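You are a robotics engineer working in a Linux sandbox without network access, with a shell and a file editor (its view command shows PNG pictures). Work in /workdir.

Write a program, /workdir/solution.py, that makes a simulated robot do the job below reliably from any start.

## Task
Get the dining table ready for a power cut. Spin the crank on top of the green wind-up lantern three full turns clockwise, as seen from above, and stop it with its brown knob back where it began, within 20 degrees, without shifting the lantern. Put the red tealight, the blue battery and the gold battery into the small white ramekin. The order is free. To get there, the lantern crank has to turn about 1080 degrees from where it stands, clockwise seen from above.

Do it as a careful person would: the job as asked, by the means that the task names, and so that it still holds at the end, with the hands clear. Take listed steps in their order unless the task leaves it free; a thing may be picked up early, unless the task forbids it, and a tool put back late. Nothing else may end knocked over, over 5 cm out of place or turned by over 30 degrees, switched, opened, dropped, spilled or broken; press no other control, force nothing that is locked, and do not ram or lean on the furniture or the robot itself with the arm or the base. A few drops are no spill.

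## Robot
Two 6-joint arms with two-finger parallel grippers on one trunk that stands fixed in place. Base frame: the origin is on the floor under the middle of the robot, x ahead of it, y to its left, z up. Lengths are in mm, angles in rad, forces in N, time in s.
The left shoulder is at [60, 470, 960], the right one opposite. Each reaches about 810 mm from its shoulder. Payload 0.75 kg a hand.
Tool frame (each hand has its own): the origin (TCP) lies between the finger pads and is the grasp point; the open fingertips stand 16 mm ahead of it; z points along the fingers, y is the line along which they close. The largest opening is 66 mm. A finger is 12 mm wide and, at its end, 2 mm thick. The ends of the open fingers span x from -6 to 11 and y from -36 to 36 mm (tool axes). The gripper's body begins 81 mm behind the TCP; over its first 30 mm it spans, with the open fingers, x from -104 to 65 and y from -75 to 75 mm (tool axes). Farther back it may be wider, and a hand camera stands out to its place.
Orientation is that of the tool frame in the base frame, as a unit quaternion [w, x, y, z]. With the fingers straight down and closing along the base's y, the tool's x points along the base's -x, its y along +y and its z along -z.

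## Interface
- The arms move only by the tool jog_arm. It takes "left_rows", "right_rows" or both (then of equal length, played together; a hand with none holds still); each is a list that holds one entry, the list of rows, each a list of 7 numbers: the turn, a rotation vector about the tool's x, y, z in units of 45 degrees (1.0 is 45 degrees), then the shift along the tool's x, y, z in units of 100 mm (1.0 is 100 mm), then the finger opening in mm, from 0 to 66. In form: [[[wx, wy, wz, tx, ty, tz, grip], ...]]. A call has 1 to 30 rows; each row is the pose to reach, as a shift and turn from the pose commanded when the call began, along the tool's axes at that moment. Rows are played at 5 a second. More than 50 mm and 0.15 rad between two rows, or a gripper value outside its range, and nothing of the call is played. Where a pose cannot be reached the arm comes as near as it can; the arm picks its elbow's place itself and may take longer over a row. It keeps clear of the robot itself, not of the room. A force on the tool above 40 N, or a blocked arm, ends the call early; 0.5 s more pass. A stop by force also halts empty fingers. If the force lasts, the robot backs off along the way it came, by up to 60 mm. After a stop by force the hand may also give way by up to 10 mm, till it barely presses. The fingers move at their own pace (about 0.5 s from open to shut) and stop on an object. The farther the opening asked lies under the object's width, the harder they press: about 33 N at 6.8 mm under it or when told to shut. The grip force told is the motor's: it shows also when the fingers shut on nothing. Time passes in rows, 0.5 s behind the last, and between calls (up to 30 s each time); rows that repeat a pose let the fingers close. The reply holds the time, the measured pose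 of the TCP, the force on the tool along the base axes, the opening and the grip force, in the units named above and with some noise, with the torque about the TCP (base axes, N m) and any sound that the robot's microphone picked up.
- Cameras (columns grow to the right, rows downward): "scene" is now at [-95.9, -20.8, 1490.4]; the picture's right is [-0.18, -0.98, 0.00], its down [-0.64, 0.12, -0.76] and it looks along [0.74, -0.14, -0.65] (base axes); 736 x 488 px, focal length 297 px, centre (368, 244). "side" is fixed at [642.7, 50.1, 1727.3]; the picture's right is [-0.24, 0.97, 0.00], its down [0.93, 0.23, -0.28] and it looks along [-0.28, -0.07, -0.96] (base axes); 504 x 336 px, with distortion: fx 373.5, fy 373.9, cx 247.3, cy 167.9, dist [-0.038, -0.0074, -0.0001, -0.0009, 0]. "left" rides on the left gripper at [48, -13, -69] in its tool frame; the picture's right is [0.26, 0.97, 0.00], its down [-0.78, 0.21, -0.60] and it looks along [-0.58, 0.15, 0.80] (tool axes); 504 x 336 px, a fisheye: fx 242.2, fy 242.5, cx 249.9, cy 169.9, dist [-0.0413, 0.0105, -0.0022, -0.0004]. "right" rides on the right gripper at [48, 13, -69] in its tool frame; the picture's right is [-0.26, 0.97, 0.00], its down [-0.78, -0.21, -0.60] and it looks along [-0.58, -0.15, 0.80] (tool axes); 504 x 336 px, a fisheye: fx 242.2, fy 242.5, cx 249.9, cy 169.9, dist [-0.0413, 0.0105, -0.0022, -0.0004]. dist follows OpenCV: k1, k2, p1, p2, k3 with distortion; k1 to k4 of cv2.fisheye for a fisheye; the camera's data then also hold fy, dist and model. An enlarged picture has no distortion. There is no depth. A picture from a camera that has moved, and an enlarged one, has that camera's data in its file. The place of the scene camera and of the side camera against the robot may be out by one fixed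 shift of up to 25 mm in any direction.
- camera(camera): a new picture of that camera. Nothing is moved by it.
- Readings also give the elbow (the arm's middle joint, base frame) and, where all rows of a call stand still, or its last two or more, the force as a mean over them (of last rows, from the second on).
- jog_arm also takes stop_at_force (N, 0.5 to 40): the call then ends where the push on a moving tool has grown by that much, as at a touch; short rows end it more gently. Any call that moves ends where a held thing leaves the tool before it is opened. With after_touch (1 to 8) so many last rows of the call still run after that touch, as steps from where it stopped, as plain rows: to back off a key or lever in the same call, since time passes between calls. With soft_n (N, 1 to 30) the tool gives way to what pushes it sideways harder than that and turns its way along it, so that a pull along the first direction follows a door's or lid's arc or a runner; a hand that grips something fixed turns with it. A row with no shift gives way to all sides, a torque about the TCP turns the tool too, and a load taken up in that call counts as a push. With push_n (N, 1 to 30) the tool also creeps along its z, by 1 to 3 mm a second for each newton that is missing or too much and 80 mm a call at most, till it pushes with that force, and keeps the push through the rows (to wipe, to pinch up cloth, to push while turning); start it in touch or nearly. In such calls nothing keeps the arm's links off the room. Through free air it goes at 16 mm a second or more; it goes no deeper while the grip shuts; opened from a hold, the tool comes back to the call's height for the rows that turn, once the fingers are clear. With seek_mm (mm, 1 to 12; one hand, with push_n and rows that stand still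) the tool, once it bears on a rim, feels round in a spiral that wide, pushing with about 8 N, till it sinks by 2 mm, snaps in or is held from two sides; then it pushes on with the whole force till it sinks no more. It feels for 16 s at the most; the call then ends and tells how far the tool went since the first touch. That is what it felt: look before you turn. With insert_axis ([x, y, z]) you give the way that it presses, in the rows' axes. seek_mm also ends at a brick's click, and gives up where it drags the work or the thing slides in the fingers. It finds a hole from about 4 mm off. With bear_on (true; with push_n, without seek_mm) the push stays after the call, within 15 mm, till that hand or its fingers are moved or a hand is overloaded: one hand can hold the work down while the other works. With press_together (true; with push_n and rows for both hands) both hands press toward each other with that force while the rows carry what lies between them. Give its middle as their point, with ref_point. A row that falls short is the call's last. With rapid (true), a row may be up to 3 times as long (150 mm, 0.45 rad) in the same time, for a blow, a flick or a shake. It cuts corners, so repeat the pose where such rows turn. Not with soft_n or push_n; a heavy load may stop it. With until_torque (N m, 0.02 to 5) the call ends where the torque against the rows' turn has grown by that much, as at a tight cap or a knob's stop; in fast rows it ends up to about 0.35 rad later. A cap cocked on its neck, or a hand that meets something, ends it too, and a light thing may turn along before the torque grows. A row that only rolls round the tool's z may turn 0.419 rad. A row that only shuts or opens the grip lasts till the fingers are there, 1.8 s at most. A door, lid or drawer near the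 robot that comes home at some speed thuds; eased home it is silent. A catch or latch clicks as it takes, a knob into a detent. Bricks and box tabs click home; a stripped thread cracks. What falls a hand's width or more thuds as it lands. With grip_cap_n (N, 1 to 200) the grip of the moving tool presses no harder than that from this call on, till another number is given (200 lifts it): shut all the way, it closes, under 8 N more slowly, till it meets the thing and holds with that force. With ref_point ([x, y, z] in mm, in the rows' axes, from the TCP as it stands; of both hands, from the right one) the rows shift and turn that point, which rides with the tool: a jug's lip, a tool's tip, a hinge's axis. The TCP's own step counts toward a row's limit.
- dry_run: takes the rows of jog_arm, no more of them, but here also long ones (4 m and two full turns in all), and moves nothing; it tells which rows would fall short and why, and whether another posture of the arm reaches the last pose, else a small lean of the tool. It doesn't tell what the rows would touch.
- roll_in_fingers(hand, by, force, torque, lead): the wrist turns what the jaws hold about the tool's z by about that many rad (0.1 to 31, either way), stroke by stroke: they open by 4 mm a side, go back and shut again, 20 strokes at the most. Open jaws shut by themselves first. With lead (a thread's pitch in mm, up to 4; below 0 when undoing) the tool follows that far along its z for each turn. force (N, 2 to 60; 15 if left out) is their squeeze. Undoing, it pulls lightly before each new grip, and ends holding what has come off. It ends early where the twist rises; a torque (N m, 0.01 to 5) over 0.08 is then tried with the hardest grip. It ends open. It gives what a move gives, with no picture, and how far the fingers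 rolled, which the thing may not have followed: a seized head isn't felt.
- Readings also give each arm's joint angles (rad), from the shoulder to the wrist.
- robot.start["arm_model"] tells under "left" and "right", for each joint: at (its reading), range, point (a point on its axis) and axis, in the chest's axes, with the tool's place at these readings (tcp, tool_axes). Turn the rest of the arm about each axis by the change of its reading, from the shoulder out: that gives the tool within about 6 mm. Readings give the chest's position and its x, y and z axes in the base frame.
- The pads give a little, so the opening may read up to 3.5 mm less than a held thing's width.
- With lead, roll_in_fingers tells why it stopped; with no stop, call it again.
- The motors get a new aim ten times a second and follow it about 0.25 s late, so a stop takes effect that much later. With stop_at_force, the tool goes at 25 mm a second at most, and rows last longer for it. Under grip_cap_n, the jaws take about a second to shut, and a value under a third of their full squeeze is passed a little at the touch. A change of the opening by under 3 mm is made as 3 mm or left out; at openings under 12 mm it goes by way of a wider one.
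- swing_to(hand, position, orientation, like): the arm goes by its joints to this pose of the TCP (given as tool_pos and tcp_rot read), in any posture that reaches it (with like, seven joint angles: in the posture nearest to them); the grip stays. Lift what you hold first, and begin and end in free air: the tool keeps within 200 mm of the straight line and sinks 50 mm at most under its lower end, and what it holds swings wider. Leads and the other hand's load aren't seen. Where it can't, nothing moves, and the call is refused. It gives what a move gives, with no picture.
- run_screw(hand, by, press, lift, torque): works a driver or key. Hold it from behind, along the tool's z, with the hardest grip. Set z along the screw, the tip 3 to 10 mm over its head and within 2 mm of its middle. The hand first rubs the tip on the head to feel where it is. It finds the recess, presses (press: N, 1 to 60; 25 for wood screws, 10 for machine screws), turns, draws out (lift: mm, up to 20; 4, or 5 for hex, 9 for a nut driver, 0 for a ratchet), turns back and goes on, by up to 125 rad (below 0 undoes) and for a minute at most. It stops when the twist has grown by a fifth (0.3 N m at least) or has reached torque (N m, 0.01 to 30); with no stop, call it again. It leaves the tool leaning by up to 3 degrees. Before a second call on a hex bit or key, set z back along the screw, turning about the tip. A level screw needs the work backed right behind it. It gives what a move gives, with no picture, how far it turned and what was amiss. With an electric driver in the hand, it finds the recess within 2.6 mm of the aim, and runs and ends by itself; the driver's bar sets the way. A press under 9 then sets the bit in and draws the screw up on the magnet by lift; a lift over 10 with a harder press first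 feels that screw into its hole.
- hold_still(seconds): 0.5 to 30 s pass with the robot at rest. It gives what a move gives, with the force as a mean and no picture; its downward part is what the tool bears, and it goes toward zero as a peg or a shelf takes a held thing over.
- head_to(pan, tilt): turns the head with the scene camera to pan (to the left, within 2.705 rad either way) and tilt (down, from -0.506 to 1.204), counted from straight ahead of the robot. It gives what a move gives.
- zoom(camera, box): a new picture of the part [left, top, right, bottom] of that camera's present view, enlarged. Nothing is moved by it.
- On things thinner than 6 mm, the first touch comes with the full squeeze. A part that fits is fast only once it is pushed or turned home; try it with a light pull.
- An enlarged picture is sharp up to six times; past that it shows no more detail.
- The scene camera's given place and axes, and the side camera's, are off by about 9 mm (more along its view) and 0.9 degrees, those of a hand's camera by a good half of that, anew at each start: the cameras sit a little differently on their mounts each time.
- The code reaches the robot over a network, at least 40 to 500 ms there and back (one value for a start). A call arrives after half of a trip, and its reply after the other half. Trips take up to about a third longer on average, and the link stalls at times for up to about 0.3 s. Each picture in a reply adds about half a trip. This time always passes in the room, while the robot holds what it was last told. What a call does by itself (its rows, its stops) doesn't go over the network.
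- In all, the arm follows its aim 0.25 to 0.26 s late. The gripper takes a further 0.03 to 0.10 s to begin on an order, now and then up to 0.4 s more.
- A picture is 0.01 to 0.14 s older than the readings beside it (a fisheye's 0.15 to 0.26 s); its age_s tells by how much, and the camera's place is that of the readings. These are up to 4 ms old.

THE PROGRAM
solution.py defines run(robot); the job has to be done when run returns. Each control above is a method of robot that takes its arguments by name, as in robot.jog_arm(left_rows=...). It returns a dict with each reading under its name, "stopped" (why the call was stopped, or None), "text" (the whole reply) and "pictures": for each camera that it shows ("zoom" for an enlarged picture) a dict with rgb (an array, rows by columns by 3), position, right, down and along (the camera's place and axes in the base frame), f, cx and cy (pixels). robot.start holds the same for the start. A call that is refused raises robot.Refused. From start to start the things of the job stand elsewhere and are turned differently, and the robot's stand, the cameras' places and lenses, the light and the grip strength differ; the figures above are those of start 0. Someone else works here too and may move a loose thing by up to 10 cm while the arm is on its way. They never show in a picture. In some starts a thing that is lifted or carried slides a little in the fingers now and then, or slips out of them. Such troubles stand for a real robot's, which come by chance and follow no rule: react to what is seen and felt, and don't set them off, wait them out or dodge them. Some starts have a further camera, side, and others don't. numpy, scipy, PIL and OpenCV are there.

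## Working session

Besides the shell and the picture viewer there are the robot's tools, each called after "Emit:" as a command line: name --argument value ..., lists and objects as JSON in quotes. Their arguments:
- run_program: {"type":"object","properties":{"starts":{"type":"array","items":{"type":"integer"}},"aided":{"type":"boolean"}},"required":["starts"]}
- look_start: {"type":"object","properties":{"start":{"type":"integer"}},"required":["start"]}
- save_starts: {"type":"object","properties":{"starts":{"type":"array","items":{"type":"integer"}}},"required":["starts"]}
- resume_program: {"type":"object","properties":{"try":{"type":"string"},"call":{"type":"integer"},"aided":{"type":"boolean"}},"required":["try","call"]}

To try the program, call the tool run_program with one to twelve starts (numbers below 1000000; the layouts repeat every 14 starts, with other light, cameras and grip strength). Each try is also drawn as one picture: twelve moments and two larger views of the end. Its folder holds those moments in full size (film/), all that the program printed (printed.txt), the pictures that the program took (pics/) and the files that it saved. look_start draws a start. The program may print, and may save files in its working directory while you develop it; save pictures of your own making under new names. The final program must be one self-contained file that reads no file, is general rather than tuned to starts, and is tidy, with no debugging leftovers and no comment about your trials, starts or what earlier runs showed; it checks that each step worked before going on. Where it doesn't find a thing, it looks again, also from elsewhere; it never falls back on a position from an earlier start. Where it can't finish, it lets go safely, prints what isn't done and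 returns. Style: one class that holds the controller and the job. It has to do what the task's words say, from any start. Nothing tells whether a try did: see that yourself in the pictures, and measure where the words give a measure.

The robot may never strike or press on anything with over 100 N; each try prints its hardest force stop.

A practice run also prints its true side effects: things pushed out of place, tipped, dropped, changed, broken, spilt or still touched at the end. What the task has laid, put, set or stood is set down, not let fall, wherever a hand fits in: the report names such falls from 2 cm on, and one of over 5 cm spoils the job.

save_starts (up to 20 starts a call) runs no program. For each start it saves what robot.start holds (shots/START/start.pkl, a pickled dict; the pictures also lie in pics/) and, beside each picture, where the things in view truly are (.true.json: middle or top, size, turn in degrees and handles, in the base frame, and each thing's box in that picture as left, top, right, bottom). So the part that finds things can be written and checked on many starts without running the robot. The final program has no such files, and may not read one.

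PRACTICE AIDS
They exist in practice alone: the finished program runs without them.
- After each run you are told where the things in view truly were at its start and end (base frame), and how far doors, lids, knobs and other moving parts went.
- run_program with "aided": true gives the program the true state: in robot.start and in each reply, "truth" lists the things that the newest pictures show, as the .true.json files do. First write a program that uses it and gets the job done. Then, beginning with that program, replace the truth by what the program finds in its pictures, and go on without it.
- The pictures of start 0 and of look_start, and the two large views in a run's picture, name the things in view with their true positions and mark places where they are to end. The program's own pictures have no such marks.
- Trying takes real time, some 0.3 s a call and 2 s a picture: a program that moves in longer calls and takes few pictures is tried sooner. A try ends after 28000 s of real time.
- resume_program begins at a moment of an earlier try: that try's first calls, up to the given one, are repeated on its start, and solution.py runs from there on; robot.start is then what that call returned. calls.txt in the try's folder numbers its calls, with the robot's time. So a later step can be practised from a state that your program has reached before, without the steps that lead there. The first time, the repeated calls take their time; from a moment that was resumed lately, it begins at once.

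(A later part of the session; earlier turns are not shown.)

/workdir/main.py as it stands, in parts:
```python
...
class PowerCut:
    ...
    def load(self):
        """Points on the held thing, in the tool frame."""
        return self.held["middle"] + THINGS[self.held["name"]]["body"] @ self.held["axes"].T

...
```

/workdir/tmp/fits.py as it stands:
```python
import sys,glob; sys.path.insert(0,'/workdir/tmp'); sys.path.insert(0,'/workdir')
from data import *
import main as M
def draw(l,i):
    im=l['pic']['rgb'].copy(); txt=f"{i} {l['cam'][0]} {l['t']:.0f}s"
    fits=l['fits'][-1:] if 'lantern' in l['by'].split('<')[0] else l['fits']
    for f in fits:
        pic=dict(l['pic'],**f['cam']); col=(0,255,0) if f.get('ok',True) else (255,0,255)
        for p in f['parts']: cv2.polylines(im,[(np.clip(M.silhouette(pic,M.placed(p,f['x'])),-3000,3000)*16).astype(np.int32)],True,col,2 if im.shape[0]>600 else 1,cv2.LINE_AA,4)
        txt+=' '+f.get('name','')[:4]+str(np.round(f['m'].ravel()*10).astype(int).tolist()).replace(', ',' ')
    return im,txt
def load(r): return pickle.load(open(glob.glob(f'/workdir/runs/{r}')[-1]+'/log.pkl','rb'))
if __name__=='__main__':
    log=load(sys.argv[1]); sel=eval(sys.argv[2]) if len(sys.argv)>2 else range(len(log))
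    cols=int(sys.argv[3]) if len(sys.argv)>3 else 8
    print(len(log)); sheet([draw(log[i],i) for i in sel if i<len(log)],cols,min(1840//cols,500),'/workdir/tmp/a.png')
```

```bash
cd /workdir; sed -n 820,1260p main.py
```

```text
            x = self.find_in(hand, self.look(hand, place, 300), name)
            if x is not None:
                self.where[name] = x
                return self.park(hand)
        raise RuntimeError(f"the {name} isn't seen")

    # ------------------------------------------------------------ filling the ramekin

    def in_ramekin(self, x):
        return norm(x[:2] - self.where["ramekin"][:2]) < RAMEKIN_MOUTH

    def strain(self, hand, p, R):
        """A cost of stretching the arm: near its full length, the joints' friction reads as a large force."""
        return (0.2 + 0.1 * self.tries) * max(norm(p - self.links[2] * R[:, 2] - self.shoulder[hand]) - 565, 0)

    def grasp_point(self, name, R):
        """Where in the tool frame the thing's middle comes to lie when the fingertips reach just down to the table."""
        tips = finger(THINGS[name]["width"] + 4, 1, 0)
        lowest = (np.vstack([tips, tips * (1, -1, 1)]) - (2, 0, 16)) @ R[2]
        return np.array([2, 0, 16 + (THINGS[name]["height"] - 0.5 + lowest.min()) / R[2, 2]])

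    def plan_grasp(self, hand, name, x):
        """The cost and the orientation of the best grasp. It leans about as the arm will have to at the ramekin."""
        far = norm(self.where["ramekin"][:2] - self.shoulder[hand][:2])
        release = np.arcsin(np.clip((far - 575) / self.links[2], 0, 0.5))
        lean = release * (0.7 if name in BATTERIES else 0.9) + 0.1 * (self.tries // 2)
        yaws, rolls = ((x[5], x[5] + 180), range(-28, 29, 4)) if name in BATTERIES else (range(0, 360, 10), (-7, 0, 7))
        best = np.inf, None
        for R, pitch, roll in tool_frames(yaws, range(-45, 51, 5), rolls):
            cost = 30 * (pitch - lean) ** 2 + 80 * roll ** 2 + 35 * release ** 2
            if cost > best[0] or (GRIPPER_BODY - self.grasp_point(name, R)).dot(R[2]).min() < 0:
                continue
            postures = [self.joints(hand, x[:3] - s * R[:, 2], R, 588) for s in (9, 50, 95)]
            if any(q is None for q in postures):
                continue
            gap = min(self.clearance(hand, q, apart_from=name, give=min(3 * self.tries, 15)) for q in postures)
            cost += 0.4 * postures[0][5] ** 2 + 0.03 * max(22 - gap, 0) ** 2 + self.strain(hand, x[:3] - 9 * R[:, 2], R)
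            if gap > 2 and cost < best[0]:
                best = cost, R
        return best

    def hand_for(self, name):
        return min(HANDS, key=lambda hand: self.plan_grasp(hand, name, self.where[name])[0])

    def close_in(self, hand, name, x):
        """Brings the open fingers to just above the thing, following it if it is moved. Gives its pose and the tool's."""
        near, evidence = False, 0
        for _ in range(8):
            if near:
                self.move(hand, x[:3] - R @ (2, 0, 38), R)
            else:
                R = self.plan_grasp(hand, name, x)[1]
                if R is None:
                    raise RuntimeError(f"the {hand} hand finds no grasp on the {name}")
                self.travel(hand, self.joints(hand, x[:3] - 95 * R[:, 2], R))
            seen, pic = self.see(hand, name, x, 12 if near else 30)
            if seen is None and near and self.tries > 2:
                return x, R
            if seen is None:
                raise RuntimeError(f"the {name} isn't where it was")
            level = self.table_for[hand] + THINGS[name]["height"]
            seen = at_height(pic, seen, level + np.clip(0.35 * (seen[2] - level), -3, 6))
            twist = wrapped(seen[5] - x[5], 180) if name in BATTERIES else 0
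            if name in BATTERIES and abs(wrapped(seen[5] - x[5])) > 90:
                seen = reversed_battery(seen)
            moved = norm(seen[:3] - x[:3]) > (10 if near else 25) or abs(twist) > 15
            if name in BATTERIES:
                evidence = bare_end_evidence(pic, seen) + (0 if moved else evidence)
                if evidence < 0:
                    seen, evidence = reversed_battery(seen), -evidence
            x = self.where[name] = seen
            R = rot_z(np.radians(twist)) @ R
            if near and not moved:
                return x, R
            near = not moved
        raise RuntimeError(f"the {name} doesn't stay in its place")

    def holds(self, hand, name):
        return -5 < self.now[hand + "_width"] - THINGS[name]["width"] < 3

    def pick(self, hand, name):
        self.set_grip(hand, THINGS[name]["width"] + 15)
        x, R = self.close_in(hand, name, self.where[name])
        middle = self.grasp_point(name, R)
        self.move(hand, x[:3] - R @ (middle + 14 * UP), R, within=2)
        p = self.touch_down(hand, x[:3] - R @ middle, R)
        self.held = dict(hand=hand, name=name, middle=middle, axes=R.T @ axes_of(x), source=(p, R))
        del self.where[name]
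        self.contents.pop(name, None)
        self.set_grip(hand, 0)
        if not self.holds(hand, name):
            raise RuntimeError(f"the fingers missed the {name}")
        self.move(hand, p + LIFT * unit(UP - R[:, 2]), R)

    def check_load(self, hand):
        """Makes sure that the thing is still held, and sees how it sits in the fingers."""
        held = self.held
        pic = self.look_at_fingers(hand)
        if not self.holds(hand, held["name"]):
            raise RuntimeError(f"the {held['name']} has slipped")
        x = fit_mark(pic, held["name"], np.r_[held["middle"], 0, 0, 0], (6, 0.5, 2, 1, 5, 1), held["axes"], slide=14)
        if x is not None:
            held.update(middle=x[:3], axes=axes_of(x) @ held["axes"])

    def ramekin_relief(self):
        """The heights, from the rim, that hand and load must stay above: a 1 mm grid about the ramekin's middle."""
        grid = np.stack(np.mgrid[-100:101, -100:101], -1)
        relief = np.interp(norm(grid, axis=-1) + 3, (RAMEKIN_FLOOR - 1, RAMEKIN_MOUTH), (-RAMEKIN_DEPTH, 2))
        for name, x in self.contents.items():
            along, across = np.moveaxis(np.abs((grid - x[:2]) @ rot_z(np.radians(x[5]))[:2, :2]), -1, 0)
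            if self.held["name"] not in BATTERIES:
                covered, top = True, 7.3
            elif name in BATTERIES:
                # A battery rolls aside when its flank is touched, so only its ridge counts.
                covered, top = (along < 26) & (across < 4), 7
            else:
                covered, top = np.hypot(along, across) < 20, 7.5
            relief = np.where(covered, np.maximum(relief, x[2] + top), relief)
        return relief

    def misplacement(self, spots, length):
        """A cost for each spot in the ramekin: the batteries belong side by side, and the tealight on both."""
        across, others = unit(np.cross(UP, length))[:2], list(self.contents.values())
        if self.held["name"] not in BATTERIES:
            return 0.2 * norm(spots - np.mean([x[:2] for x in others] or 0, 0), axis=1) ** 2
        if not others:
            return 0.2 * (np.abs(spots @ across) - 13) ** 2
        askew = wrapped(np.degrees(np.arctan2(length[1], length[0])) - others[0][5], 180)
        return 0.02 * askew ** 2 + 0.2 * np.maximum(15 - np.abs((spots - others[0][:2]) @ across), 0) ** 2

    def plan_release(self, hand):
        """The pose of the tool that brings the load lowest into the ramekin, level and clear of the wall."""
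        name, middle, axes = (self.held[k] for k in ("name", "middle", "axes"))
        rim, relief, now = self.where["ramekin"][:3], self.ramekin_relief(), self.posture(hand)
        points = np.vstack([self.load(), finger_points(THINGS[name]["width"] + 6)]) - middle
        spots = np.array([s for s in itertools.product(range(-15, 16, 3), repeat=2) if norm(s) < 16])
        best = np.inf, None, None
        for R, pitch, roll in tool_frames(range(0, 360, 10), range(-35, 41, 5), range(-28, 29, 7)):
            slope = np.degrees(abs(np.arcsin(R[2] @ axes[:, 0])) if name in BATTERIES
                               else np.arccos(min(R[2] @ axes[:, 2], 1)))
            if slope > 30 or self.joints(hand, rim - 25 * UP - R @ middle, R, 595) is None:
                continue
            around = points @ R.T
            cells = np.clip(np.round(spots[:, None] + around[:, :2]).astype(int) + 100, 0, 200)
            heights = (relief[cells[..., 0], cells[..., 1]] - around[:, 2]).max(1) + 2
            costs = heights + self.misplacement(spots, R @ axes[:, 0]) + 0.01 * slope ** 2 + 4 * (pitch ** 2 + roll ** 2)
            k = costs.argmin()
            p = rim + np.r_[spots[k], heights[k]] - R @ middle
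            cost = costs[k] + self.strain(hand, p, R)
            postures = [self.joints(hand, at, R, 586) for at in (p, self.above_rim(p, R))] if cost < best[0] else [None]
            if all(q is not None for q in postures):
                gap = self.clearance(hand, postures[0], apart_from="ramekin")
                cost += 1.5 * norm((postures[0] - now)[3:]) + 0.03 * max(25 - gap, 0) ** 2
                if cost < best[0]:
                    best = cost, p, R
        if best[1] is None:
            raise RuntimeError(f"the {hand} hand doesn't reach into the ramekin")
        return best[1:]

    def above_rim(self, p, R):
        """The place on the way to a release from which the load clears the rim."""
        way = unit(UP - R[:, 2])
        lowest = p[2] + (np.vstack([self.load(), finger_points(self.grip[self.held["hand"]])]) @ R[2]).min()
        return p + way * (self.where["ramekin"][2] + 18 - lowest) / way[2]

    def place(self, hand):
        """Sets the load down in the ramekin. Gives its pose, from the middle of the rim."""
        p, R = self.plan_release(hand)
        for _ in range(4):
            above, turned = self.above_rim(p, R), R
            self.travel(hand, self.joints(hand, above, R))
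            self.see_ramekin(hand)
            self.check_load(hand)
            p, R = self.plan_release(hand)
            if norm(self.above_rim(p, R) - self.pose(hand)[0]) < 25 and norm(rotvec(R.T @ turned)) < 0.4:
                break
        else:
            raise RuntimeError("the ramekin doesn't stay in its place")
        above = self.above_rim(p, R)
        self.move(hand, above, R, within=2)
        self.lower(hand, p, R)
        length = R @ self.held["axes"][:, 0]
        middle = p + R @ self.held["middle"] - self.where["ramekin"][:3]
        self.let_go()
        self.move(hand, above, R, step=8)
        return np.r_[middle, 0, 0, np.degrees(np.arctan2(length[1], length[0]))]

    def let_go(self):
        (hand, name), self.held = (self.held["hand"], self.held["name"]), None
        self.set_grip(hand, np.clip(self.now[hand + "_width"], THINGS[name]["width"], 60) + 6)

    def inspect(self, hand, name, expected):
        """Looks into the ramekin and notes how the contents lie. Tells whether the thing shows there."""
        self.set_grip(hand, CRANK_OPENING)
        self.hover(hand, self.where["ramekin"][:3], 75)
        rim = np.r_[self.see_ramekin(hand)[:3], 0, 0, 0]
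        for other, x in {**self.contents, name: expected}.items():
            if other in BATTERIES:
                x = np.r_[x[:2], THINGS[other]["height"] - RAMEKIN_DEPTH, x[3:]]
            seen, pic = self.see(hand, other, rim + x, 25)
            if seen is not None and self.in_ramekin(seen):
                seen = at_height(pic, seen, (rim + x)[2])
                ways = (seen, reversed_battery(seen)) if other in BATTERIES else (seen,)
                self.contents[other] = min(ways, key=lambda way: norm((way - rim)[:2])) - rim
            else:
                shown = colour_of(other, pic)[0] & fill(pic, [placed(lathe((RAMEKIN_MOUTH, 0)), rim)])
                if shown.sum() > 100 * pixels_per_mm(pic, (rim + x)[:3]) ** 2:
                    self.contents[other] = x
        self.park(hand)
        return name in self.contents

    def put_away(self, name):
        self.survey()
        if name not in self.where:
            if self.inspect(self.nearer_hand(self.where["ramekin"]), name, np.array([0, 0, -20, 0, 0, 0])):
                return
            self.search(name)
        hand = self.hand_for(name)
        self.pick(hand, name)
        laid = self.place(hand)
        if not self.inspect(hand, name, laid):
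            self.survey()
            if name in self.where:
                raise RuntimeError(f"the {name} lies outside the ramekin")
            self.contents[name] = laid
            print(f"The {name} was set down in the ramekin and isn't seen outside, but its colour doesn't show inside.")

    # ------------------------------------------------------------ winding the lantern

    def knob_posture(self, hand, x, stance, rise=0.0):
        """A stance is the knob's angle, the hand's yaw, and the knob's place ahead of and left of the fingertips."""
        angle, yaw, ahead, left = stance
        heading = np.radians(self.bearing(hand, x) + yaw)
        knob = placed(np.array([CRANK, 0, 46 + rise]), np.r_[x[:3], 0, 0, angle])
        return self.level_posture(hand, knob - rot_z(heading) @ (ahead, left, 0), heading)

    def stance(self, hand, x, angle, side, press):
        """The stance nearest to that of STROKES which the arm reaches, with the finger that far into the knob."""
        def made(yaw, ahead):
            beside = np.sqrt(KNOB_RADIUS ** 2 - ahead ** 2) if ahead > 0 else KNOB_RADIUS + 0.085 * ahead
            left = beside - CRANK_OPENING / 2 - press * np.cos(np.radians(yaw)) ** 2
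            return np.array([angle, side * yaw, ahead, side * left])

        def reached(yaw, ahead):
            q = self.knob_posture(hand, x, made(yaw, ahead))
            return q is not None and q[2] > 0.6

        course = wrapped(side * (angle - 90 - self.bearing(hand, x)) - 90) + 90
        courses, yaws, aheads = STROKES[side]
        wanted, ahead = np.interp(course, courses, yaws), np.interp(course, courses, aheads)
        while ahead < -4 and not reached(0, ahead):
            ahead += 1
        if reached(wanted, ahead):
            return made(wanted, ahead)
        yaw = 0.0
        for step in wanted / 2 ** np.arange(1, 8):
            if reached(yaw + step, ahead):
                yaw += step
        return made(yaw, ahead)

    def stroke(self, hand, x, side, rest, end):
        """Pushes the knob round to the angle end with the inside of one finger. Gives the new stance of rest."""
        def between(a, b, rise):
            n = int(np.abs((b - a) / (6, 4, 6, 9)).max()) + 1
            return [self.knob_posture(hand, x, s, rise) for s in np.linspace(a, b, n + 1)[1:]]

        angles = np.linspace(x[5] + 2, end, int(abs(x[5] + 2 - end) / 6) + 2)
        pushes = [self.stance(hand, x, angle, side, 4) for angle in angles]
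        behind, off = self.stance(hand, x, x[5] + 8, side, -8), self.stance(hand, x, end, side, -14)
        after = np.array([end, -12, -6, 0])
        # The finger sinks a little as it pushes, so that its friction presses the lantern down.
        path = [self.knob_posture(hand, x, s, rise) for s, rise in zip(pushes, np.linspace(5, -2, len(pushes)))]
        self.follow(hand, between(rest, behind, 5) + path + between(pushes[-1], off, -2) + between(off, after, -2))
        return after

    def measure_lantern(self, hand):
        """Views the lantern from three sides, which also calibrates the arm for the postures of the winding."""
        x = self.where["lantern"]
        for k, (yaw, back, up) in enumerate(((15, 110, 85), (35, 50, 90), (-35, 50, 90))):
            heading = np.radians(self.bearing(hand, x) + yaw)
            self.travel(hand, self.level_posture(hand, x[:3] + rot_z(heading) @ (-back, 0, up), heading))
            seen = self.see_lantern(hand, x, 25 if k else 45, 40 if k else 180)
            if seen is None:
                raise RuntimeError(f"the {hand} hand doesn't see the lantern")
            x = self.where["lantern"] = self.calibrate_arm(hand, seen, same_place=k > 0)
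        if self.knob is None:
            self.knob, self.knob_goal = x[5], x[5] - WINDING
        self.knob += wrapped(x[5] - self.knob)
        return np.r_[x[:5], self.knob]

    def wind(self):
        self.find_lantern()
        hand = self.nearer_hand(self.where["lantern"])
        self.set_grip(hand, CRANK_OPENING)
        x = self.measure_lantern(hand)
        rest = np.array([x[5], 15, -10, 0])
        self.travel(hand, self.knob_posture(hand, x, rest, 45))
        self.follow(hand, [self.knob_posture(hand, x, rest, rise) for rise in (36, 27, 18, 9, 2)])
        last = {side: self.knob_goal + 5 for side in STROKES}      # aimed short at first, then by what is missing
        for _ in range(16):
            if x[5] < self.knob_goal + 6:
                break
            phase = (self.bearing(hand, x) + 180 - x[5]) % 360      # 0 with the knob nearest to the shoulder
            side = -1 if 80 <= phase < 260 else 1
            end = max(x[5] - ((98 if side > 0 else 278) - phase) % 360, last[side])
            self.knob = (x[5] + end) / 2
            rest = self.stroke(hand, x, side, rest, end)
            seen = self.see_lantern(hand, np.r_[x[:5], end], 0, 45, (6, 6, 1.5, 0.3, 0.3, 15))
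            if seen is None or abs(seen[5] - end) > 30:
                raise RuntimeError("the knob didn't follow the finger")
            x = np.r_[(x[:2] + seen[:2]) / 2, x[2:5], seen[5]]
            self.knob = x[5]
            if end == last[side]:
                last[side] -= x[5] - self.knob_goal
        self.follow(hand, [self.knob_posture(hand, x, rest, rise) for rise in (9, 18, 27, 36, 45)])
        self.withdraw(hand)
        self.wound = abs(self.knob - self.knob_goal) < 17
        if self.knob > self.knob_goal and not self.wound:
            raise RuntimeError("the crank is short of its three turns")

    # ------------------------------------------------------------ the job

    def prepare(self):
        """Finds the lantern and the ramekin, and brings both arms and the head's camera to agree on the ramekin."""
        for hand in HANDS:
            self.take_control(hand)
            self.park(hand)
        self.find_lantern()
        self.survey()
        before, by_hand = self.where["ramekin"], []
        for hand in HANDS:
            self.calibrate_camera(hand)
            by_hand.append(self.see_ramekin(hand, 54)[:3])
            self.park(hand)
        self.survey()
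        after = self.where["ramekin"]
        if norm(after[:3] - before[:3]) > 10:
            raise RuntimeError("the ramekin has been moved")
        shift = np.mean(by_hand, 0) - after[:3]
        self.camera_shift["scene"] += shift
        self.table += shift[2]
        for x in self.where.values():
            x[:3] += shift

    def recover(self):
        """Sets down what is held where it came from, and parks the arms."""
        for hand in HANDS:
            self.take_control(hand)
        if self.held:
            hand, (p, R) = self.held["hand"], self.held["source"]
            if self.now[hand + "_width"] > 6 and norm(self.pose(hand)[0] - p) > 10:
                self.back_off(hand, 12)
                self.travel(hand, self.joints(hand, p + 64 * unit(UP - R[:, 2]), R))
                self.lower(hand, p, R)
            self.let_go()
        for hand in HANDS:
            self.withdraw(hand)

    def attempt(self, step, *arguments):
        """Tries a step several times, clearing up after each failure. Tells whether it worked."""
        for self.tries in range(8):
            if not self.tidy:
                break
            try:
                step(*arguments)
                return True
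            except (RuntimeError, self.robot.Refused) as trouble:
                print("Trouble:", trouble)
            self.tidy = any(self.recovers() for _ in range(5))
        return False

    def recovers(self):
        try:
            self.recover()
            return True
        except (RuntimeError, self.robot.Refused) as trouble:
            print("Trouble while clearing up:", trouble)
            return False

    def fill_order(self):
        """The batteries go below the tealight, and first the one whose arm has to stretch farther to the ramekin."""
        def stretch(name):
            return norm(self.where["ramekin"][:3] - self.shoulder[self.hand_for(name)]) if name in self.where else 0

        return sorted(BATTERIES, key=stretch, reverse=True) + ["red tealight"]

    def check_table(self):
        """Puts away whatever still, or again, lies outside the ramekin."""
        self.survey()
        for name in LOOSE:
            if name in self.where or name not in self.contents:
                self.put_away(name)

    def run(self):
        if self.attempt(self.prepare):
            for name in self.fill_order():
                self.attempt(self.put_away, name)
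            self.attempt(self.wind)
            self.attempt(self.check_table)
        undone = [f"the {name} isn't in the ramekin" for name in LOOSE
                  if name in self.where or name not in self.contents]
        undone += [] if self.wound else ["the crank doesn't stand at three full turns"]
        print("Not done: " + "; ".join(undone) if undone else "Done.")


def run(robot):
    PowerCut(robot).run()
```

```bash
cd /workdir; cat dev.py; echo ------; cat drop.py; echo ------; cat mk.sh; ls; ls tmp; awk 'length>120{print FILENAME": "FNR": "length}' main.py
```

```text
# ======== development hooks
import pickle, time
np.set_printoptions(precision=1, suppress=True, linewidth=200)
LOG = []; _fit = fit; _fit_mark = fit_mark
def I(v): return str(np.round(np.asarray(v, float)).astype(int).tolist()).replace(' ', '')
def fit(pic, parts, x, *a, **k):
    y, m = _fit(pic, parts, x, *a, **k)
    if LOG[-1]['by'].startswith('look_at_fingers<calib'): LOG[-1]['pic']=dict(LOG[-1]['pic'],rgb=pic['rgb'])
    LOG[-1]['fits'].append(dict(x0=np.array(x, float), x=y.copy(), m=m, parts=[p for p, _ in parts], cam={k: pic[k] for k in ('position', 'right', 'down', 'along')}, hidden=np.packbits(pic['hidden'])))
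    return y, m
def fit_mark(pic, name, *a, **k):
    y = _fit_mark(pic, name, *a, **k); LOG[-1]['fits'][-1].update(name=name, ok=y is not None); return y
class Dev(PowerCut):
    def zoom(self, camera, centre, radius):
        import inspect as _i
        pic = super().zoom(camera, centre, radius)
        LOG.append(dict(pic=dict(pic, hidden=None), cam=camera, fits=[], by='<'.join(f.function for f in _i.stack()[1:7] if f.function != 'look'), t=self.now['time_s'], truth=self.now.get('truth'),
                        q=self.posture(camera) if camera in HANDS else None, pose=self.pose(camera) if camera in HANDS else None, width=self.now.get(camera + '_width')))
        return pic
    def prepare(self):
        super().prepare(); print('table', I([self.table, *self.table_for.values()]))
    def close_in(self, hand, name, x):
        n = len(LOG); y, R = super().close_in(hand, name, x)
        print(name[:4], hand[0], 'n%d' % (len(LOG) - n), I(np.degrees(np.arcsin(R[2, :2]))), end=' '); return y, R
    def let_go(self):
        h = self.held['hand']; p, R = self.pose(h); m = p + R @ self.held['middle'] - self.where['ramekin'][:3]
        print('w%.0f' % self.now[h + '_width'], 'rel', I(m + (0, 0, 32.8)), I(np.degrees(np.arcsin(R[2, :2]))), end=' '); super().let_go()
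    def touch_down(self, hand, p, R):
        q = super().touch_down(hand, p, R); print('td%.0f F%s' % ((q - p)[2], I(self.now[hand + '_contact_force'])), end=' '); return q
    def inspect(self, hand, name, x):
        ok = super().inspect(hand, name, x); print('in', *[I(v[[0, 1, 2, 5]] + (0, 0, 32.8, 0)) for v in self.contents.values()]); return ok
    def stroke(self, hand, x, side, rest, end):
        print(f'{self.knob_goal + 1080 - x[5]:.0f}', end=' '); return super().stroke(hand, x, side, rest, end)
    def wind(self):
        super().wind(); print(f'({self.knob_goal + 1080 - self.knob:.0f})')
def run(robot):
    try: Dev(robot).run()
    finally: pickle.dump(LOG, open('log.pkl', 'wb'))
------
class Drop(Dev):
    dropped = ()
    def follow(self, hand, path):
        import inspect as _i
        if self.held and self.held['name'] not in self.dropped and _i.stack()[2].function == 'place' and _i.stack()[1].function == 'travel':
            rng = np.random.default_rng(int(self.robot.start['pictures']['scene']['rgb'].sum()) + len(self.dropped))
            self.dropped += (self.held['name'],); D = rng.choice([0, 30, 45, 60, 72])
            at = [norm((lambda p, R: p + R @ self.held['middle'])(*self.tool_at(hand, q))[:2] - self.where['ramekin'][:2]) for q in path]
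            k = int(np.argmin(np.abs(np.array(at) - D))); super().follow(hand, path[:k + 1])
            print('DROP%.0f' % at[k], end=' '); self.set_grip(hand, THINGS[self.held['name']]['width'] + 12); self.set_grip(hand, 0)
            t = [t for t in self.robot.camera(camera='scene')['truth'] if 'tilt' in t and ('batt' in t['name'] or 'tea' in t['name']) and norm(np.array(t['centre'][:2]) - self.where['ramekin'][:2]) < 130]
            print([(I(np.array(u['centre']) - (*self.where['ramekin'][:2], 767)), u['tilt']) for u in t], end=' ')
            raise RuntimeError('dropped')
        super().follow(hand, path)
    def wind(self): self.wound = True
def run(robot):
    try: Drop(robot).run()
    finally: pickle.dump(LOG, open('log.pkl', 'wb'))
------
#!/bin/bash
cd /workdir && cat main.py dev.py > solution.py && python3 -m py_compile solution.py && echo built
__pycache__
base.py
core.py
dev.py
drop.py
exp1.py
exp10.py
exp11.py
exp12.py
exp13.py
exp14.py
exp15.py
exp2.py
exp3.py
exp4.py
exp5.py
exp6.py
exp7.py
exp8.py
exp9.py
main.py
mk.sh
pics
runs
see.py
shots
solution.py
start0
tmp
vis.py
a.png
adj.py
b.png
bat.py
carry.py
cover.pkl
cover.py
cover2.py
data.py
ed.py
edit1.py
edit10.py
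edit11.py
edit12.py
edit13.py
edit14.py
edit2.py
edit3.py
edit4.py
edit5.py
edit6.py
edit7.py
edit8.py
edit9.py
fing.pkl
fing.py
fing2.py
fing3.py
fits.py
fr.py
k.py
lan.py
ls.py
main_v1.py
main_v2.py
mont.py
multi.py
obj.py
obs.pkl
obs.py
off.py
ram.py
ramcases.pkl
scene0.png
scene1.png
scene2.png
show.py
summ.py
t0.py
t1.py
t10.py
t11.py
t12.py
t13.py
t14.py
t15.py
t16.pkl
t16.py
t17.py
t18.pkl
t18.py
t19.py
t2.py
t20.py
t21.py
t22.pkl
t22.py
t3.py
t4.py
t5.py
t6.py
t7.pkl
t7.py
t8.py
t9.pkl
t9.py
trk.py
trk2.py
main.py: 421: 121
main.py: 606: 121
main.py: 730: 122
main.py: 865: 122
main.py: 965: 121
```

```bash
cd /workdir; cp main.py tmp/main_v3.py; ./mk.sh
```

```text
built
```

Emit:
run_program --starts '[140,141,142,143,144,145,146]' --aided false

```text
start 140: the program ran to its end; ended at 339 s after 209 calls; force stops 0; side effects: none; picture: runs/035_start140/film.png
truly, at the start (base frame, mm): lantern crank middle [586.0, -107.0, 944.0], turned to 0.0 degrees (shut 0.0, open 360.0); tealight middle [647.0, 199.0, 767.0], turned 102.0 degrees; ramekin top [438.0, -85.0, 764.0], turned -135.0 degrees; rechargeable battery middle [531.0, -230.0, 767.0], turned 134.0 degrees; rechargeable battery middle [555.0, 154.0, 767.0], turned 115.0 degrees; ramekin middle [438.0, -85.0, 783.0], turned -135.0 degrees; wind-up lantern middle [608.0, -85.0, 835.0], turned -135.0 degrees
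truly, at the end (base frame, mm): lantern crank middle [584.0, -105.0, 944.0], turned to 1085.5 degrees (shut 0.0, open 360.0); tealight middle [430.0, -79.0, 786.0], turned 60.0 degrees; ramekin top [437.0, -84.0, 764.0], turned -134.0 degrees; rechargeable battery middle [421.0, -81.0, 771.0], turned 82.0 degrees; rechargeable battery middle [447.0, -86.0, 771.0], turned 84.0 degrees
truly, parts that move: lantern crank turns from 0 (shut) to 360 (open) degrees: 0 at the start, 0 to 1085.5 on the way, 1085.5 at the end; lunch bag flap turns from 0 (shut) to 140 (open) degrees: -0 at the start, -0 to -0 on the way, -0 at the end; salt mill top turns from 0 (shut) to 360 (open) degrees: 0 at the start, 0 to 0 on the way, 0 at the end; wallet flap turns from 0 (shut) to 175 (open) degrees: -0 at the start, -0 to -0 on the way, -0 at the end
table [757,759,756]
gold l n2 [-20,0] td2 F[-19,10,4] w13 rel [10,-1,15] [-24,14] in [8,-1,0,444]
blue r n2 [0,0] td-0 F[-4,-2,5] w13 rel [-7,1,12] [0,-13] in [9,-2,0,804] [-17,4,0,442]
red  l n2 [-25,0] td-1 F[-24,12,6] w36 rel [-5,1,29] [-30,0] in [9,-2,0,804] [-17,4,0,442] [-12,12,29,19]
0 99 294 464 653 823 1013 1073 (1088)
Done.

start 141: the program ran to its end; ended at 418 s after 224 calls; force stops 0; side effects: none; picture: runs/035_start141/film.png
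truly, at the start (base frame, mm): lantern crank middle [586.0, -36.0, 944.0], turned to 0.0 degrees (shut 0.0, open 360.0); tealight middle [648.0, 117.0, 767.0], turned 156.0 degrees; ramekin top [438.0, -14.0, 764.0], turned -135.0 degrees; rechargeable battery middle [534.0, -118.0, 767.0], turned -74.0 degrees; rechargeable battery middle [424.0, 67.0, 767.0], turned 54.0 degrees; ramekin middle [438.0, -14.0, 783.0], turned -135.0 degrees; wind-up lantern middle [608.0, -14.0, 835.0], turned -135.0 degrees
truly, at the end (base frame, mm): lantern crank middle [587.0, -37.0, 944.0], turned to 1077.7 degrees (shut 0.0, open 360.0); tealight middle [435.0, -11.0, 785.0], turned 140.0 degrees; ramekin top [438.0, -13.0, 764.0], turned -134.0 degrees; rechargeable battery middle [429.0, -4.0, 771.0], turned -128.0 degrees; rechargeable battery middle [445.0, -17.0, 771.0], turned 53.0 degrees
truly, parts that move: lantern crank turns from 0 (shut) to 360 (open) degrees: 0 at the start, 0 to 1077.7 on the way, 1077.7 at the end; salt mill top turns from 0 (shut) to 360 (open) degrees: 0 at the start, 0 to 0 on the way, 0 at the end; wallet flap turns from 0 (shut) to 175 (open) degrees: -0 at the start, -0 to -0 on the way, -0 at the end
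table [756,755,757]
Trouble: the gold battery isn't where it was
gold l n2 [-10,8] td2 F[13,-9,9] w13 rel [5,-4,3] [-5,14] in [8,-2,0,53]
blue r n2 [-20,0] td1 F[6,2,8] w13 rel [-10,6,10] [-10,14] in [7,-4,0,413] [-8,9,0,232]
red  l n2 [-35,0] td1 F[-11,7,5] w36 rel [0,-1,21] [-20,0] in [7,-4,0,413] [-8,9,0,232] [-6,4,22,20]
-0 100 289 458 649 819 1006 1074 (1080)
Done.

start 142: the program ran to its end; ended at 348 s after 200 calls; force stops 0; side effects: none; picture: runs/035_start142/film.png
truly, at the start (base frame, mm): lantern crank middle [586.0, -36.0, 944.0], turned to 0.0 degrees (shut 0.0, open 360.0); tealight middle [650.0, 275.0, 767.0], turned 149.0 degrees; ramekin top [438.0, -14.0, 764.0], turned -135.0 degrees; rechargeable battery middle [617.0, -240.0, 767.0], turned 154.0 degrees; rechargeable battery middle [545.0, 81.0, 767.0], turned -158.0 degrees; ramekin middle [438.0, -14.0, 783.0], turned -135.0 degrees; wind-up lantern middle [608.0, -14.0, 835.0], turned -135.0 degrees
truly, at the end (base frame, mm): lantern crank middle [586.0, -36.0, 944.0], turned to 1076.9 degrees (shut 0.0, open 360.0); tealight middle [441.0, -13.0, 785.0], turned 100.0 degrees; ramekin top [438.0, -14.0, 764.0], turned -135.0 degrees; rechargeable battery middle [449.0, -5.0, 771.0], turned 131.0 degrees; rechargeable battery middle [427.0, -25.0, 771.0], turned 130.0 degrees
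truly, parts that move: lantern crank turns from 0 (shut) to 360 (open) degrees: 0 at the start, 0 to 1076.9 on the way, 1076.9 at the end; lunch bag flap turns from 0 (shut) to 140 (open) degrees: -0 at the start, -0 to -0 on the way, -0 at the end; wallet flap turns from 0 (shut) to 175 (open) degrees: -0 at the start, -0 to -0 on the way, -0 at the end; salt mill top turns from 0 (shut) to 360 (open) degrees: 0 at the start, 0 to 0 on the way, 0 at the end
table [757,756,758]
gold l n2 [-24,-16] td4 F[-4,3,6] w13 rel [-9,-4,5] [-14,-14] in [-12,-10,0,490]
blue r n2 [-10,4] td1 F[23,10,12] w12 rel [8,7,4] [-5,14] in [-13,-10,0,849] [10,10,0,491]
red  l n2 [-15,0] td1 F[9,-2,5] w36 rel [2,0,25] [-15,0] in [-12,-12,0,1210] [10,10,0,491] [0,3,23,49]
0 112 277 476 636 835 997 (1079)
Done.

start 143: the program ran to its end; ended at 374 s after 209 calls; force stops 0; side effects: none; picture: runs/035_start143/film.png
truly, at the start (base frame, mm): lantern crank middle [551.0, -71.0, 944.0], turned to 0.0 degrees (shut 0.0, open 360.0); tealight middle [533.0, 188.0, 767.0], turned -39.0 degrees; ramekin top [403.0, -49.0, 764.0], turned -135.0 degrees; rechargeable battery middle [482.0, -207.0, 767.0], turned 14.0 degrees; rechargeable battery middle [433.0, 61.0, 767.0], turned 142.0 degrees; ramekin middle [403.0, -49.0, 783.0], turned -135.0 degrees; wind-up lantern middle [573.0, -49.0, 835.0], turned -135.0 degrees
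truly, at the end (base frame, mm): lantern crank middle [554.0, -75.0, 944.0], turned to 1071.7 degrees (shut 0.0, open 360.0); tealight middle [401.0, -47.0, 785.0], turned -69.0 degrees; ramekin top [403.0, -49.0, 764.0], turned -135.0 degrees; rechargeable battery middle [391.0, -44.0, 771.0], turned 65.0 degrees; rechargeable battery middle [415.0, -53.0, 771.0], turned 67.0 degrees
truly, parts that move: lantern crank turns from 0 (shut) to 360 (open) degrees: 0 at the start, 0 to 1071.7 on the way, 1071.7 at the end; wallet flap turns from 0 (shut) to 175 (open) degrees: -0 at the start, -0 to -0 on the way, -0 at the end; salt mill top turns from 0 (shut) to 360 (open) degrees: 0 at the start, 0 to 0 on the way, 0 at the end
table [763,766,760]
gold l n2 [-10,0] td-3 F[3,-2,8] w13 rel [9,-3,7] [-10,14] in [12,-3,0,425]
blue r n2 [0,0] td0 F[-1,0,12] w13 rel [-8,4,6] [-5,7] in [12,-1,0,791] [-13,5,0,430]
red  l n2 [-10,0] td-2 F[11,-5,8] w36 rel [1,0,23] [-15,0] in [12,-1,0,791] [-13,5,0,785] [-5,5,23,51]
-0 103 287 459 647 821 1010 (1075)
Done.

start 144: the program ran to its end; ended at 313 s after 203 calls; force stops 0; side effects: none; picture: runs/035_start144/film.png
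truly, at the start (base frame, mm): lantern crank middle [622.0, -1.0, 944.0], turned to 0.0 degrees (shut 0.0, open 360.0); tealight middle [552.0, 134.0, 767.0], turned 58.0 degrees; ramekin top [474.0, 21.0, 764.0], turned -135.0 degrees; rechargeable battery middle [538.0, -98.0, 767.0], turned -96.0 degrees; rechargeable battery middle [595.0, 263.0, 767.0], turned 80.0 degrees; ramekin middle [474.0, 21.0, 783.0], turned -135.0 degrees; wind-up lantern middle [643.0, 21.0, 835.0], turned -135.0 degrees
truly, at the end (base frame, mm): lantern crank middle [622.0, -1.0, 944.0], turned to 1078.1 degrees (shut 0.0, open 360.0); tealight middle [473.0, 18.0, 785.0], turned 18.0 degrees; ramekin top [473.0, 21.0, 764.0], turned -135.0 degrees; rechargeable battery middle [486.0, 23.0, 771.0], turned -92.0 degrees; rechargeable battery middle [467.0, 15.0, 771.0], turned 90.0 degrees
truly, parts that move: lantern crank turns from 0 (shut) to 360 (open) degrees: 0 at the start, 0 to 1078.1 on the way, 1078.1 at the end; salt mill top turns from 0 (shut) to 360 (open) degrees: 0 at the start, 0 to 0 on the way, 0 at the end; wallet flap turns from 0 (shut) to 175 (open) degrees: -0 at the start, -0 to -0 on the way, -0 at the end
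table [762,762,762]
blue r n2 [-20,0] td2 F[6,2,8] w13 rel [11,0,13] [-19,-14] in [10,0,0,269]
gold l n2 [-10,0] td-2 F[28,-8,-8] w13 rel [-4,-8,15] [-10,1] in [11,1,0,628] [-6,-6,0,451]
red  l n2 [-15,0] td-0 F[3,-2,-6] w36 rel [1,-3,15] [-10,0] in [11,1,0,628] [-6,-6,0,451] [-2,-1,18,53]
-0 187 365 541 730 901 (1080)
Done.

start 145: the program ran to its end; ended at 381 s after 215 calls; force stops 0; side effects: none; picture: runs/035_start145/film.png
truly, at the start (base frame, mm): lantern crank middle [551.0, -1.0, 944.0], turned to 0.0 degrees (shut 0.0, open 360.0); tealight middle [489.0, 113.0, 767.0], turned 176.0 degrees; ramekin top [403.0, 21.0, 764.0], turned -135.0 degrees; rechargeable battery middle [540.0, -199.0, 767.0], turned -82.0 degrees; rechargeable battery middle [502.0, 195.0, 767.0], turned -94.0 degrees; ramekin middle [403.0, 21.0, 783.0], turned -135.0 degrees; wind-up lantern middle [573.0, 21.0, 835.0], turned -135.0 degrees
truly, at the end (base frame, mm): lantern crank middle [551.0, -1.0, 944.0], turned to 1078.1 degrees (shut 0.0, open 360.0); tealight middle [402.0, 22.0, 785.0], turned 177.0 degrees; ramekin top [403.0, 21.0, 764.0], turned -135.0 degrees; rechargeable battery middle [415.0, 21.0, 771.0], turned -108.0 degrees; rechargeable battery middle [391.0, 25.0, 771.0], turned -107.0 degrees
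truly, parts that move: lantern crank turns from 0 (shut) to 360 (open) degrees: 0 at the start, 0 to 1078.1 on the way, 1078.1 at the end; salt mill top turns from 0 (shut) to 360 (open) degrees: 0 at the start, 0 to 0 on the way, 0 at the end; wallet flap turns from 0 (shut) to 175 (open) degrees: -0 at the start, -0 to -0 on the way, -0 at the end
table [761,760,762]
Trouble: the blue battery isn't where it was
blue r n2 [-5,-12] td3 F[5,2,5] w13 rel [9,-4,4] [-10,-14] in [10,-2,0,-108]
gold l n2 [0,0] td-1 F[-5,2,11] w13 rel [-10,4,9] [-10,-7] in [12,-1,0,253] [-13,3,0,253]
red  l n2 [-15,-7] td1 F[-4,3,10] w37 rel [0,1,19] [-10,0] in [12,-1,0,253] [-13,3,0,253] [-4,2,19,67]
0 179 369 542 731 901 (1079)
Done.

start 146: the program ran to its end; ended at 434 s after 220 calls; force stops 0; side effects: none; picture: runs/035_start146/film.png
truly, at the start (base frame, mm): lantern crank middle [551.0, -71.0, 944.0], turned to 0.0 degrees (shut 0.0, open 360.0); tealight middle [597.0, 109.0, 767.0], turned 118.0 degrees; ramekin top [403.0, -49.0, 764.0], turned -135.0 degrees; rechargeable battery middle [552.0, -160.0, 767.0], turned 153.0 degrees; rechargeable battery middle [535.0, 190.0, 767.0], turned -132.0 degrees; ramekin middle [403.0, -49.0, 783.0], turned -135.0 degrees; wind-up lantern middle [573.0, -49.0, 835.0], turned -135.0 degrees
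truly, at the end (base frame, mm): lantern crank middle [552.0, -73.0, 944.0], turned to 1075.8 degrees (shut 0.0, open 360.0); tealight middle [400.0, -45.0, 785.0], turned 91.0 degrees; ramekin top [401.0, -48.0, 764.0], turned -135.0 degrees; rechargeable battery middle [396.0, -39.0, 771.0], turned -144.0 degrees; rechargeable battery middle [407.0, -58.0, 771.0], turned -140.0 degrees
truly, parts that move: lantern crank turns from 0 (shut) to 360 (open) degrees: 0 at the start, 0 to 1075.8 on the way, 1075.8 at the end; lunch bag flap turns from 0 (shut) to 140 (open) degrees: -0 at the start, -0 to -0 on the way, -0 at the end; wallet flap turns from 0 (shut) to 175 (open) degrees: -0 at the start, -0 to -0 on the way, -0 at the end; salt mill top turns from 0 (shut) to 360 (open) degrees: 0 at the start, 0 to 0 on the way, 0 at the end
table [758,760,756]
Trouble: the gold battery isn't where it was
gold l n2 [-10,0] td0 F[-7,5,13] w13 rel [5,-7,6] [0,-20] in [4,-11,0,-142]
blue r n2 [14,20] td1 F[-9,-3,8] w13 rel [-7,6,6] [5,7] in [4,-11,0,220] [-7,8,0,216]
red  l n2 [-25,0] td-0 F[-22,18,8] w36 rel [1,1,22] [-20,0] in [4,-11,0,220] [-7,8,0,216] [-5,8,23,-172]
0 105 282 464 644 827 1001 (1079)
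Done.
```

```bash
cd /workdir; ls shots | tr '\n' ' '; ls shots/1 shots/1/pics; python3 - <<'E'
import json,glob
for s in range(14):
    f=glob.glob(f'shots/{s}/pics/*scene.true.json')+glob.glob(f'shots/{s}/*scene.true.json')
    if not f: print(s,'none'); continue
    t=json.load(open(f[0]))
    if isinstance(t,dict): t=t.get('things',t)
    print(s, '; '.join(f"{u['name'][:9]} {[round(v) for v in (u.get('centre') or u.get('middle') or u.get('top'))[:2]]}" for u in t))
E
head -c 1500 tmp/cover.py; echo; head -c 1500 tmp/k.py
```

```text
0 1 10 11 12 13 14 15 16 17 18 19 2 3 4 5 6 7 8 9 shots/1:
pics
start.pkl

shots/1/pics:
000_left.json
000_left.png
000_left.true.json
000_right.json
000_right.png
000_right.true.json
000_scene.json
000_scene.png
000_scene.true.json
000_side.json
000_side.png
000_side.true.json
0 lantern c [586, -107]; tealight [647, 199]; ramekin [438, -85]; rechargea [531, -230]; rechargea [555, 153]; ramekin [438, -85]; wind-up l [608, -85]
1 lantern c [586, -36]; tealight [648, 117]; ramekin [438, -14]; rechargea [534, -118]; rechargea [424, 67]; ramekin [438, -14]; wind-up l [608, -14]
2 lantern c [586, -36]; tealight [650, 275]; ramekin [438, -14]; rechargea [617, -240]; rechargea [545, 81]; ramekin [438, -14]; wind-up l [608, -14]
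3 lantern c [551, -71]; tealight [533, 188]; ramekin [403, -49]; rechargea [482, -207]; rechargea [433, 61]; ramekin [403, -49]; wind-up l [573, -49]
4 lantern c [622, -1]; tealight [552, 134]; ramekin [474, 21]; rechargea [538, -98]; rechargea [595, 263]; ramekin [474, 21]; wind-up l [643, 21]
5 lantern c [551, -1]; tealight [489, 113]; ramekin [403, 21]; rechargea [540, -199]; rechargea [502, 195]; ramekin [403, 21]; wind-up l [573, 21]
6 lantern c [551, -71]; tealight [597, 109]; ramekin [403, -49]; rechargea [552, -160]; rechargea [535, 190]; ramekin [403, -49]; wind-up l [573, -49]
7 lantern c [551, -1]; tealight [581, 153]; ramekin [403, 21]; rechargea [465, -129]; rechargea [444, 83]; ramekin [403, 21]; wind-up l [573, 21]
8 lantern c [551, -71]; tealight [525, 94]; ramekin [403, -49]; rechargea [622, -249]; rechargea [459, 104]; ramekin [403, -49]; wind-up l [573, -49]
9 lantern c [586, 35]; tealight [595, 235]; ramekin [438, 57]; rechargea [514, -66]; rechargea [487, 168]; ramekin [438, 57]; wind-up l [608, 57]
10 lantern c [586, -107]; tealight [609, 131]; ramekin [438, -85]; rechargea [552, -204]; rechargea [457, 27]; ramekin [438, -85]; wind-up l [608, -85]
11 lantern c [586, -36]; tealight [537, 152]; ramekin [438, -14]; rechargea [540, -172]; rechargea [554, 87]; ramekin [438, -14]; wind-up l [608, -14]
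12 lantern c [586, -107]; tealight [549, 120]; ramekin [438, -85]; rechargea [619, -195]; rechargea [515, -11]; ramekin [438, -85]; wind-up l [608, -85]
13 lantern c [586, -36]; tealight [679, 204]; ramekin [438, -14]; rechargea [574, -218]; rechargea [453, 95]; ramekin [438, -14]; wind-up l [608, -14]
from fits import *
import json,types,time
from multiprocessing import Pool
cv2.setNumThreads(1)
def setup(s):
    st=pickle.load(open(f'/workdir/shots/{s}/start.pkl','rb')); P=M.PowerCut(types.SimpleNamespace(start=st)); P.table=760
    T=[t for t in json.load(open(glob.glob(f'/workdir/shots/{s}/pics/*scene.true.json')[0]))['things'] if 'centre' in t]
    b=iter(M.BATTERIES)
    for t in T:
        n={'tealight':'red tealight','ramekin':'ramekin','wind-up lantern':'lantern'}.get(t['name']) or (next(b) if 'battery' in t['name'] else None)
        if n: P.where[n]=np.array([*t['centre'][:2],760+M.THINGS[n]['height'],0,0,t['yaw']],float)
    return P
def job(s):
    P=setup(s); rng=np.random.default_rng(s); W=dict(P.where); out=[]
    for name in [n for n in M.LOOSE if n in W]:
        for k in range(int(sys.argv[1])):
            while True:
                a=rng.uniform(0,7); x=W[name]+np.r_[(k>0)*rng.uniform(60,100)*np.array([np.cos(a),np.sin(a)]),0,0,0,(k>0)*rng.uniform(-30,30)]
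                if k==0 or all(np.linalg.norm(x[:2]-w[:2])>M.THINGS[n]['radius']+M.THINGS[name]['radius']+15 for n,w in W.items() if n!=name): break
            P.where=dict(W,**{name:x}); P.held=None; P.contents={}; P.grip={h:M.THINGS[name]['width']+15 for h in M.HANDS}
            c,R,h=min(((*P.plan_grasp(h,name,x),h) for h in M.HANDS),key=lambda o:o[0]); rel=None
            if R is not None:
                P.held=dict(hand=h,name=name,middle=P.grasp_point(name,R),axes=R.T@M.axes_of(x)); P.grip[
exec(open('base.py').read())
np.set_printoptions(precision=3,suppress=True,linewidth=150)
d=pickle.load(open('shots/0/start.pkl','rb'))
for h in('left','right'):
    k=Kin(d['arm_model'][h],np.array(d['chest position']))
    print(np.linalg.norm(np.diff(np.vstack([k.pt[[1,3,5]],k.tcp]),axis=0),axis=1))
    for s in range(1,20,3):
        e=pickle.load(open(f'shots/{s}/start.pkl','rb'))
        p,R,J=k.fk(e[h+'_joint angles']); print(p-e[h+'_tool_pos'],Rot.from_matrix(R.T@quat_R(e[h+'_tcp_rot'])).as_rotvec())
k=Kin(d['arm_model']['right'],np.array(d['chest position']))
print(k.fk([0.597, 0.82, 0.0, 0.251, 0.002, 2.079, 0.599])[0])
for dist in (620,660,700,740,780):
  for tilt in (45,55,65,75):
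    p=SH['right']+np.array([dist*.8,dist*.6,-5]); R=lean('right',p,np.radians(tilt))
    q,e=k.ik(p,R,k.q0); print(dist,tilt,q,round(e,1),np.linalg.norm(p-200*R[:,2]-SH['right']).round())
```

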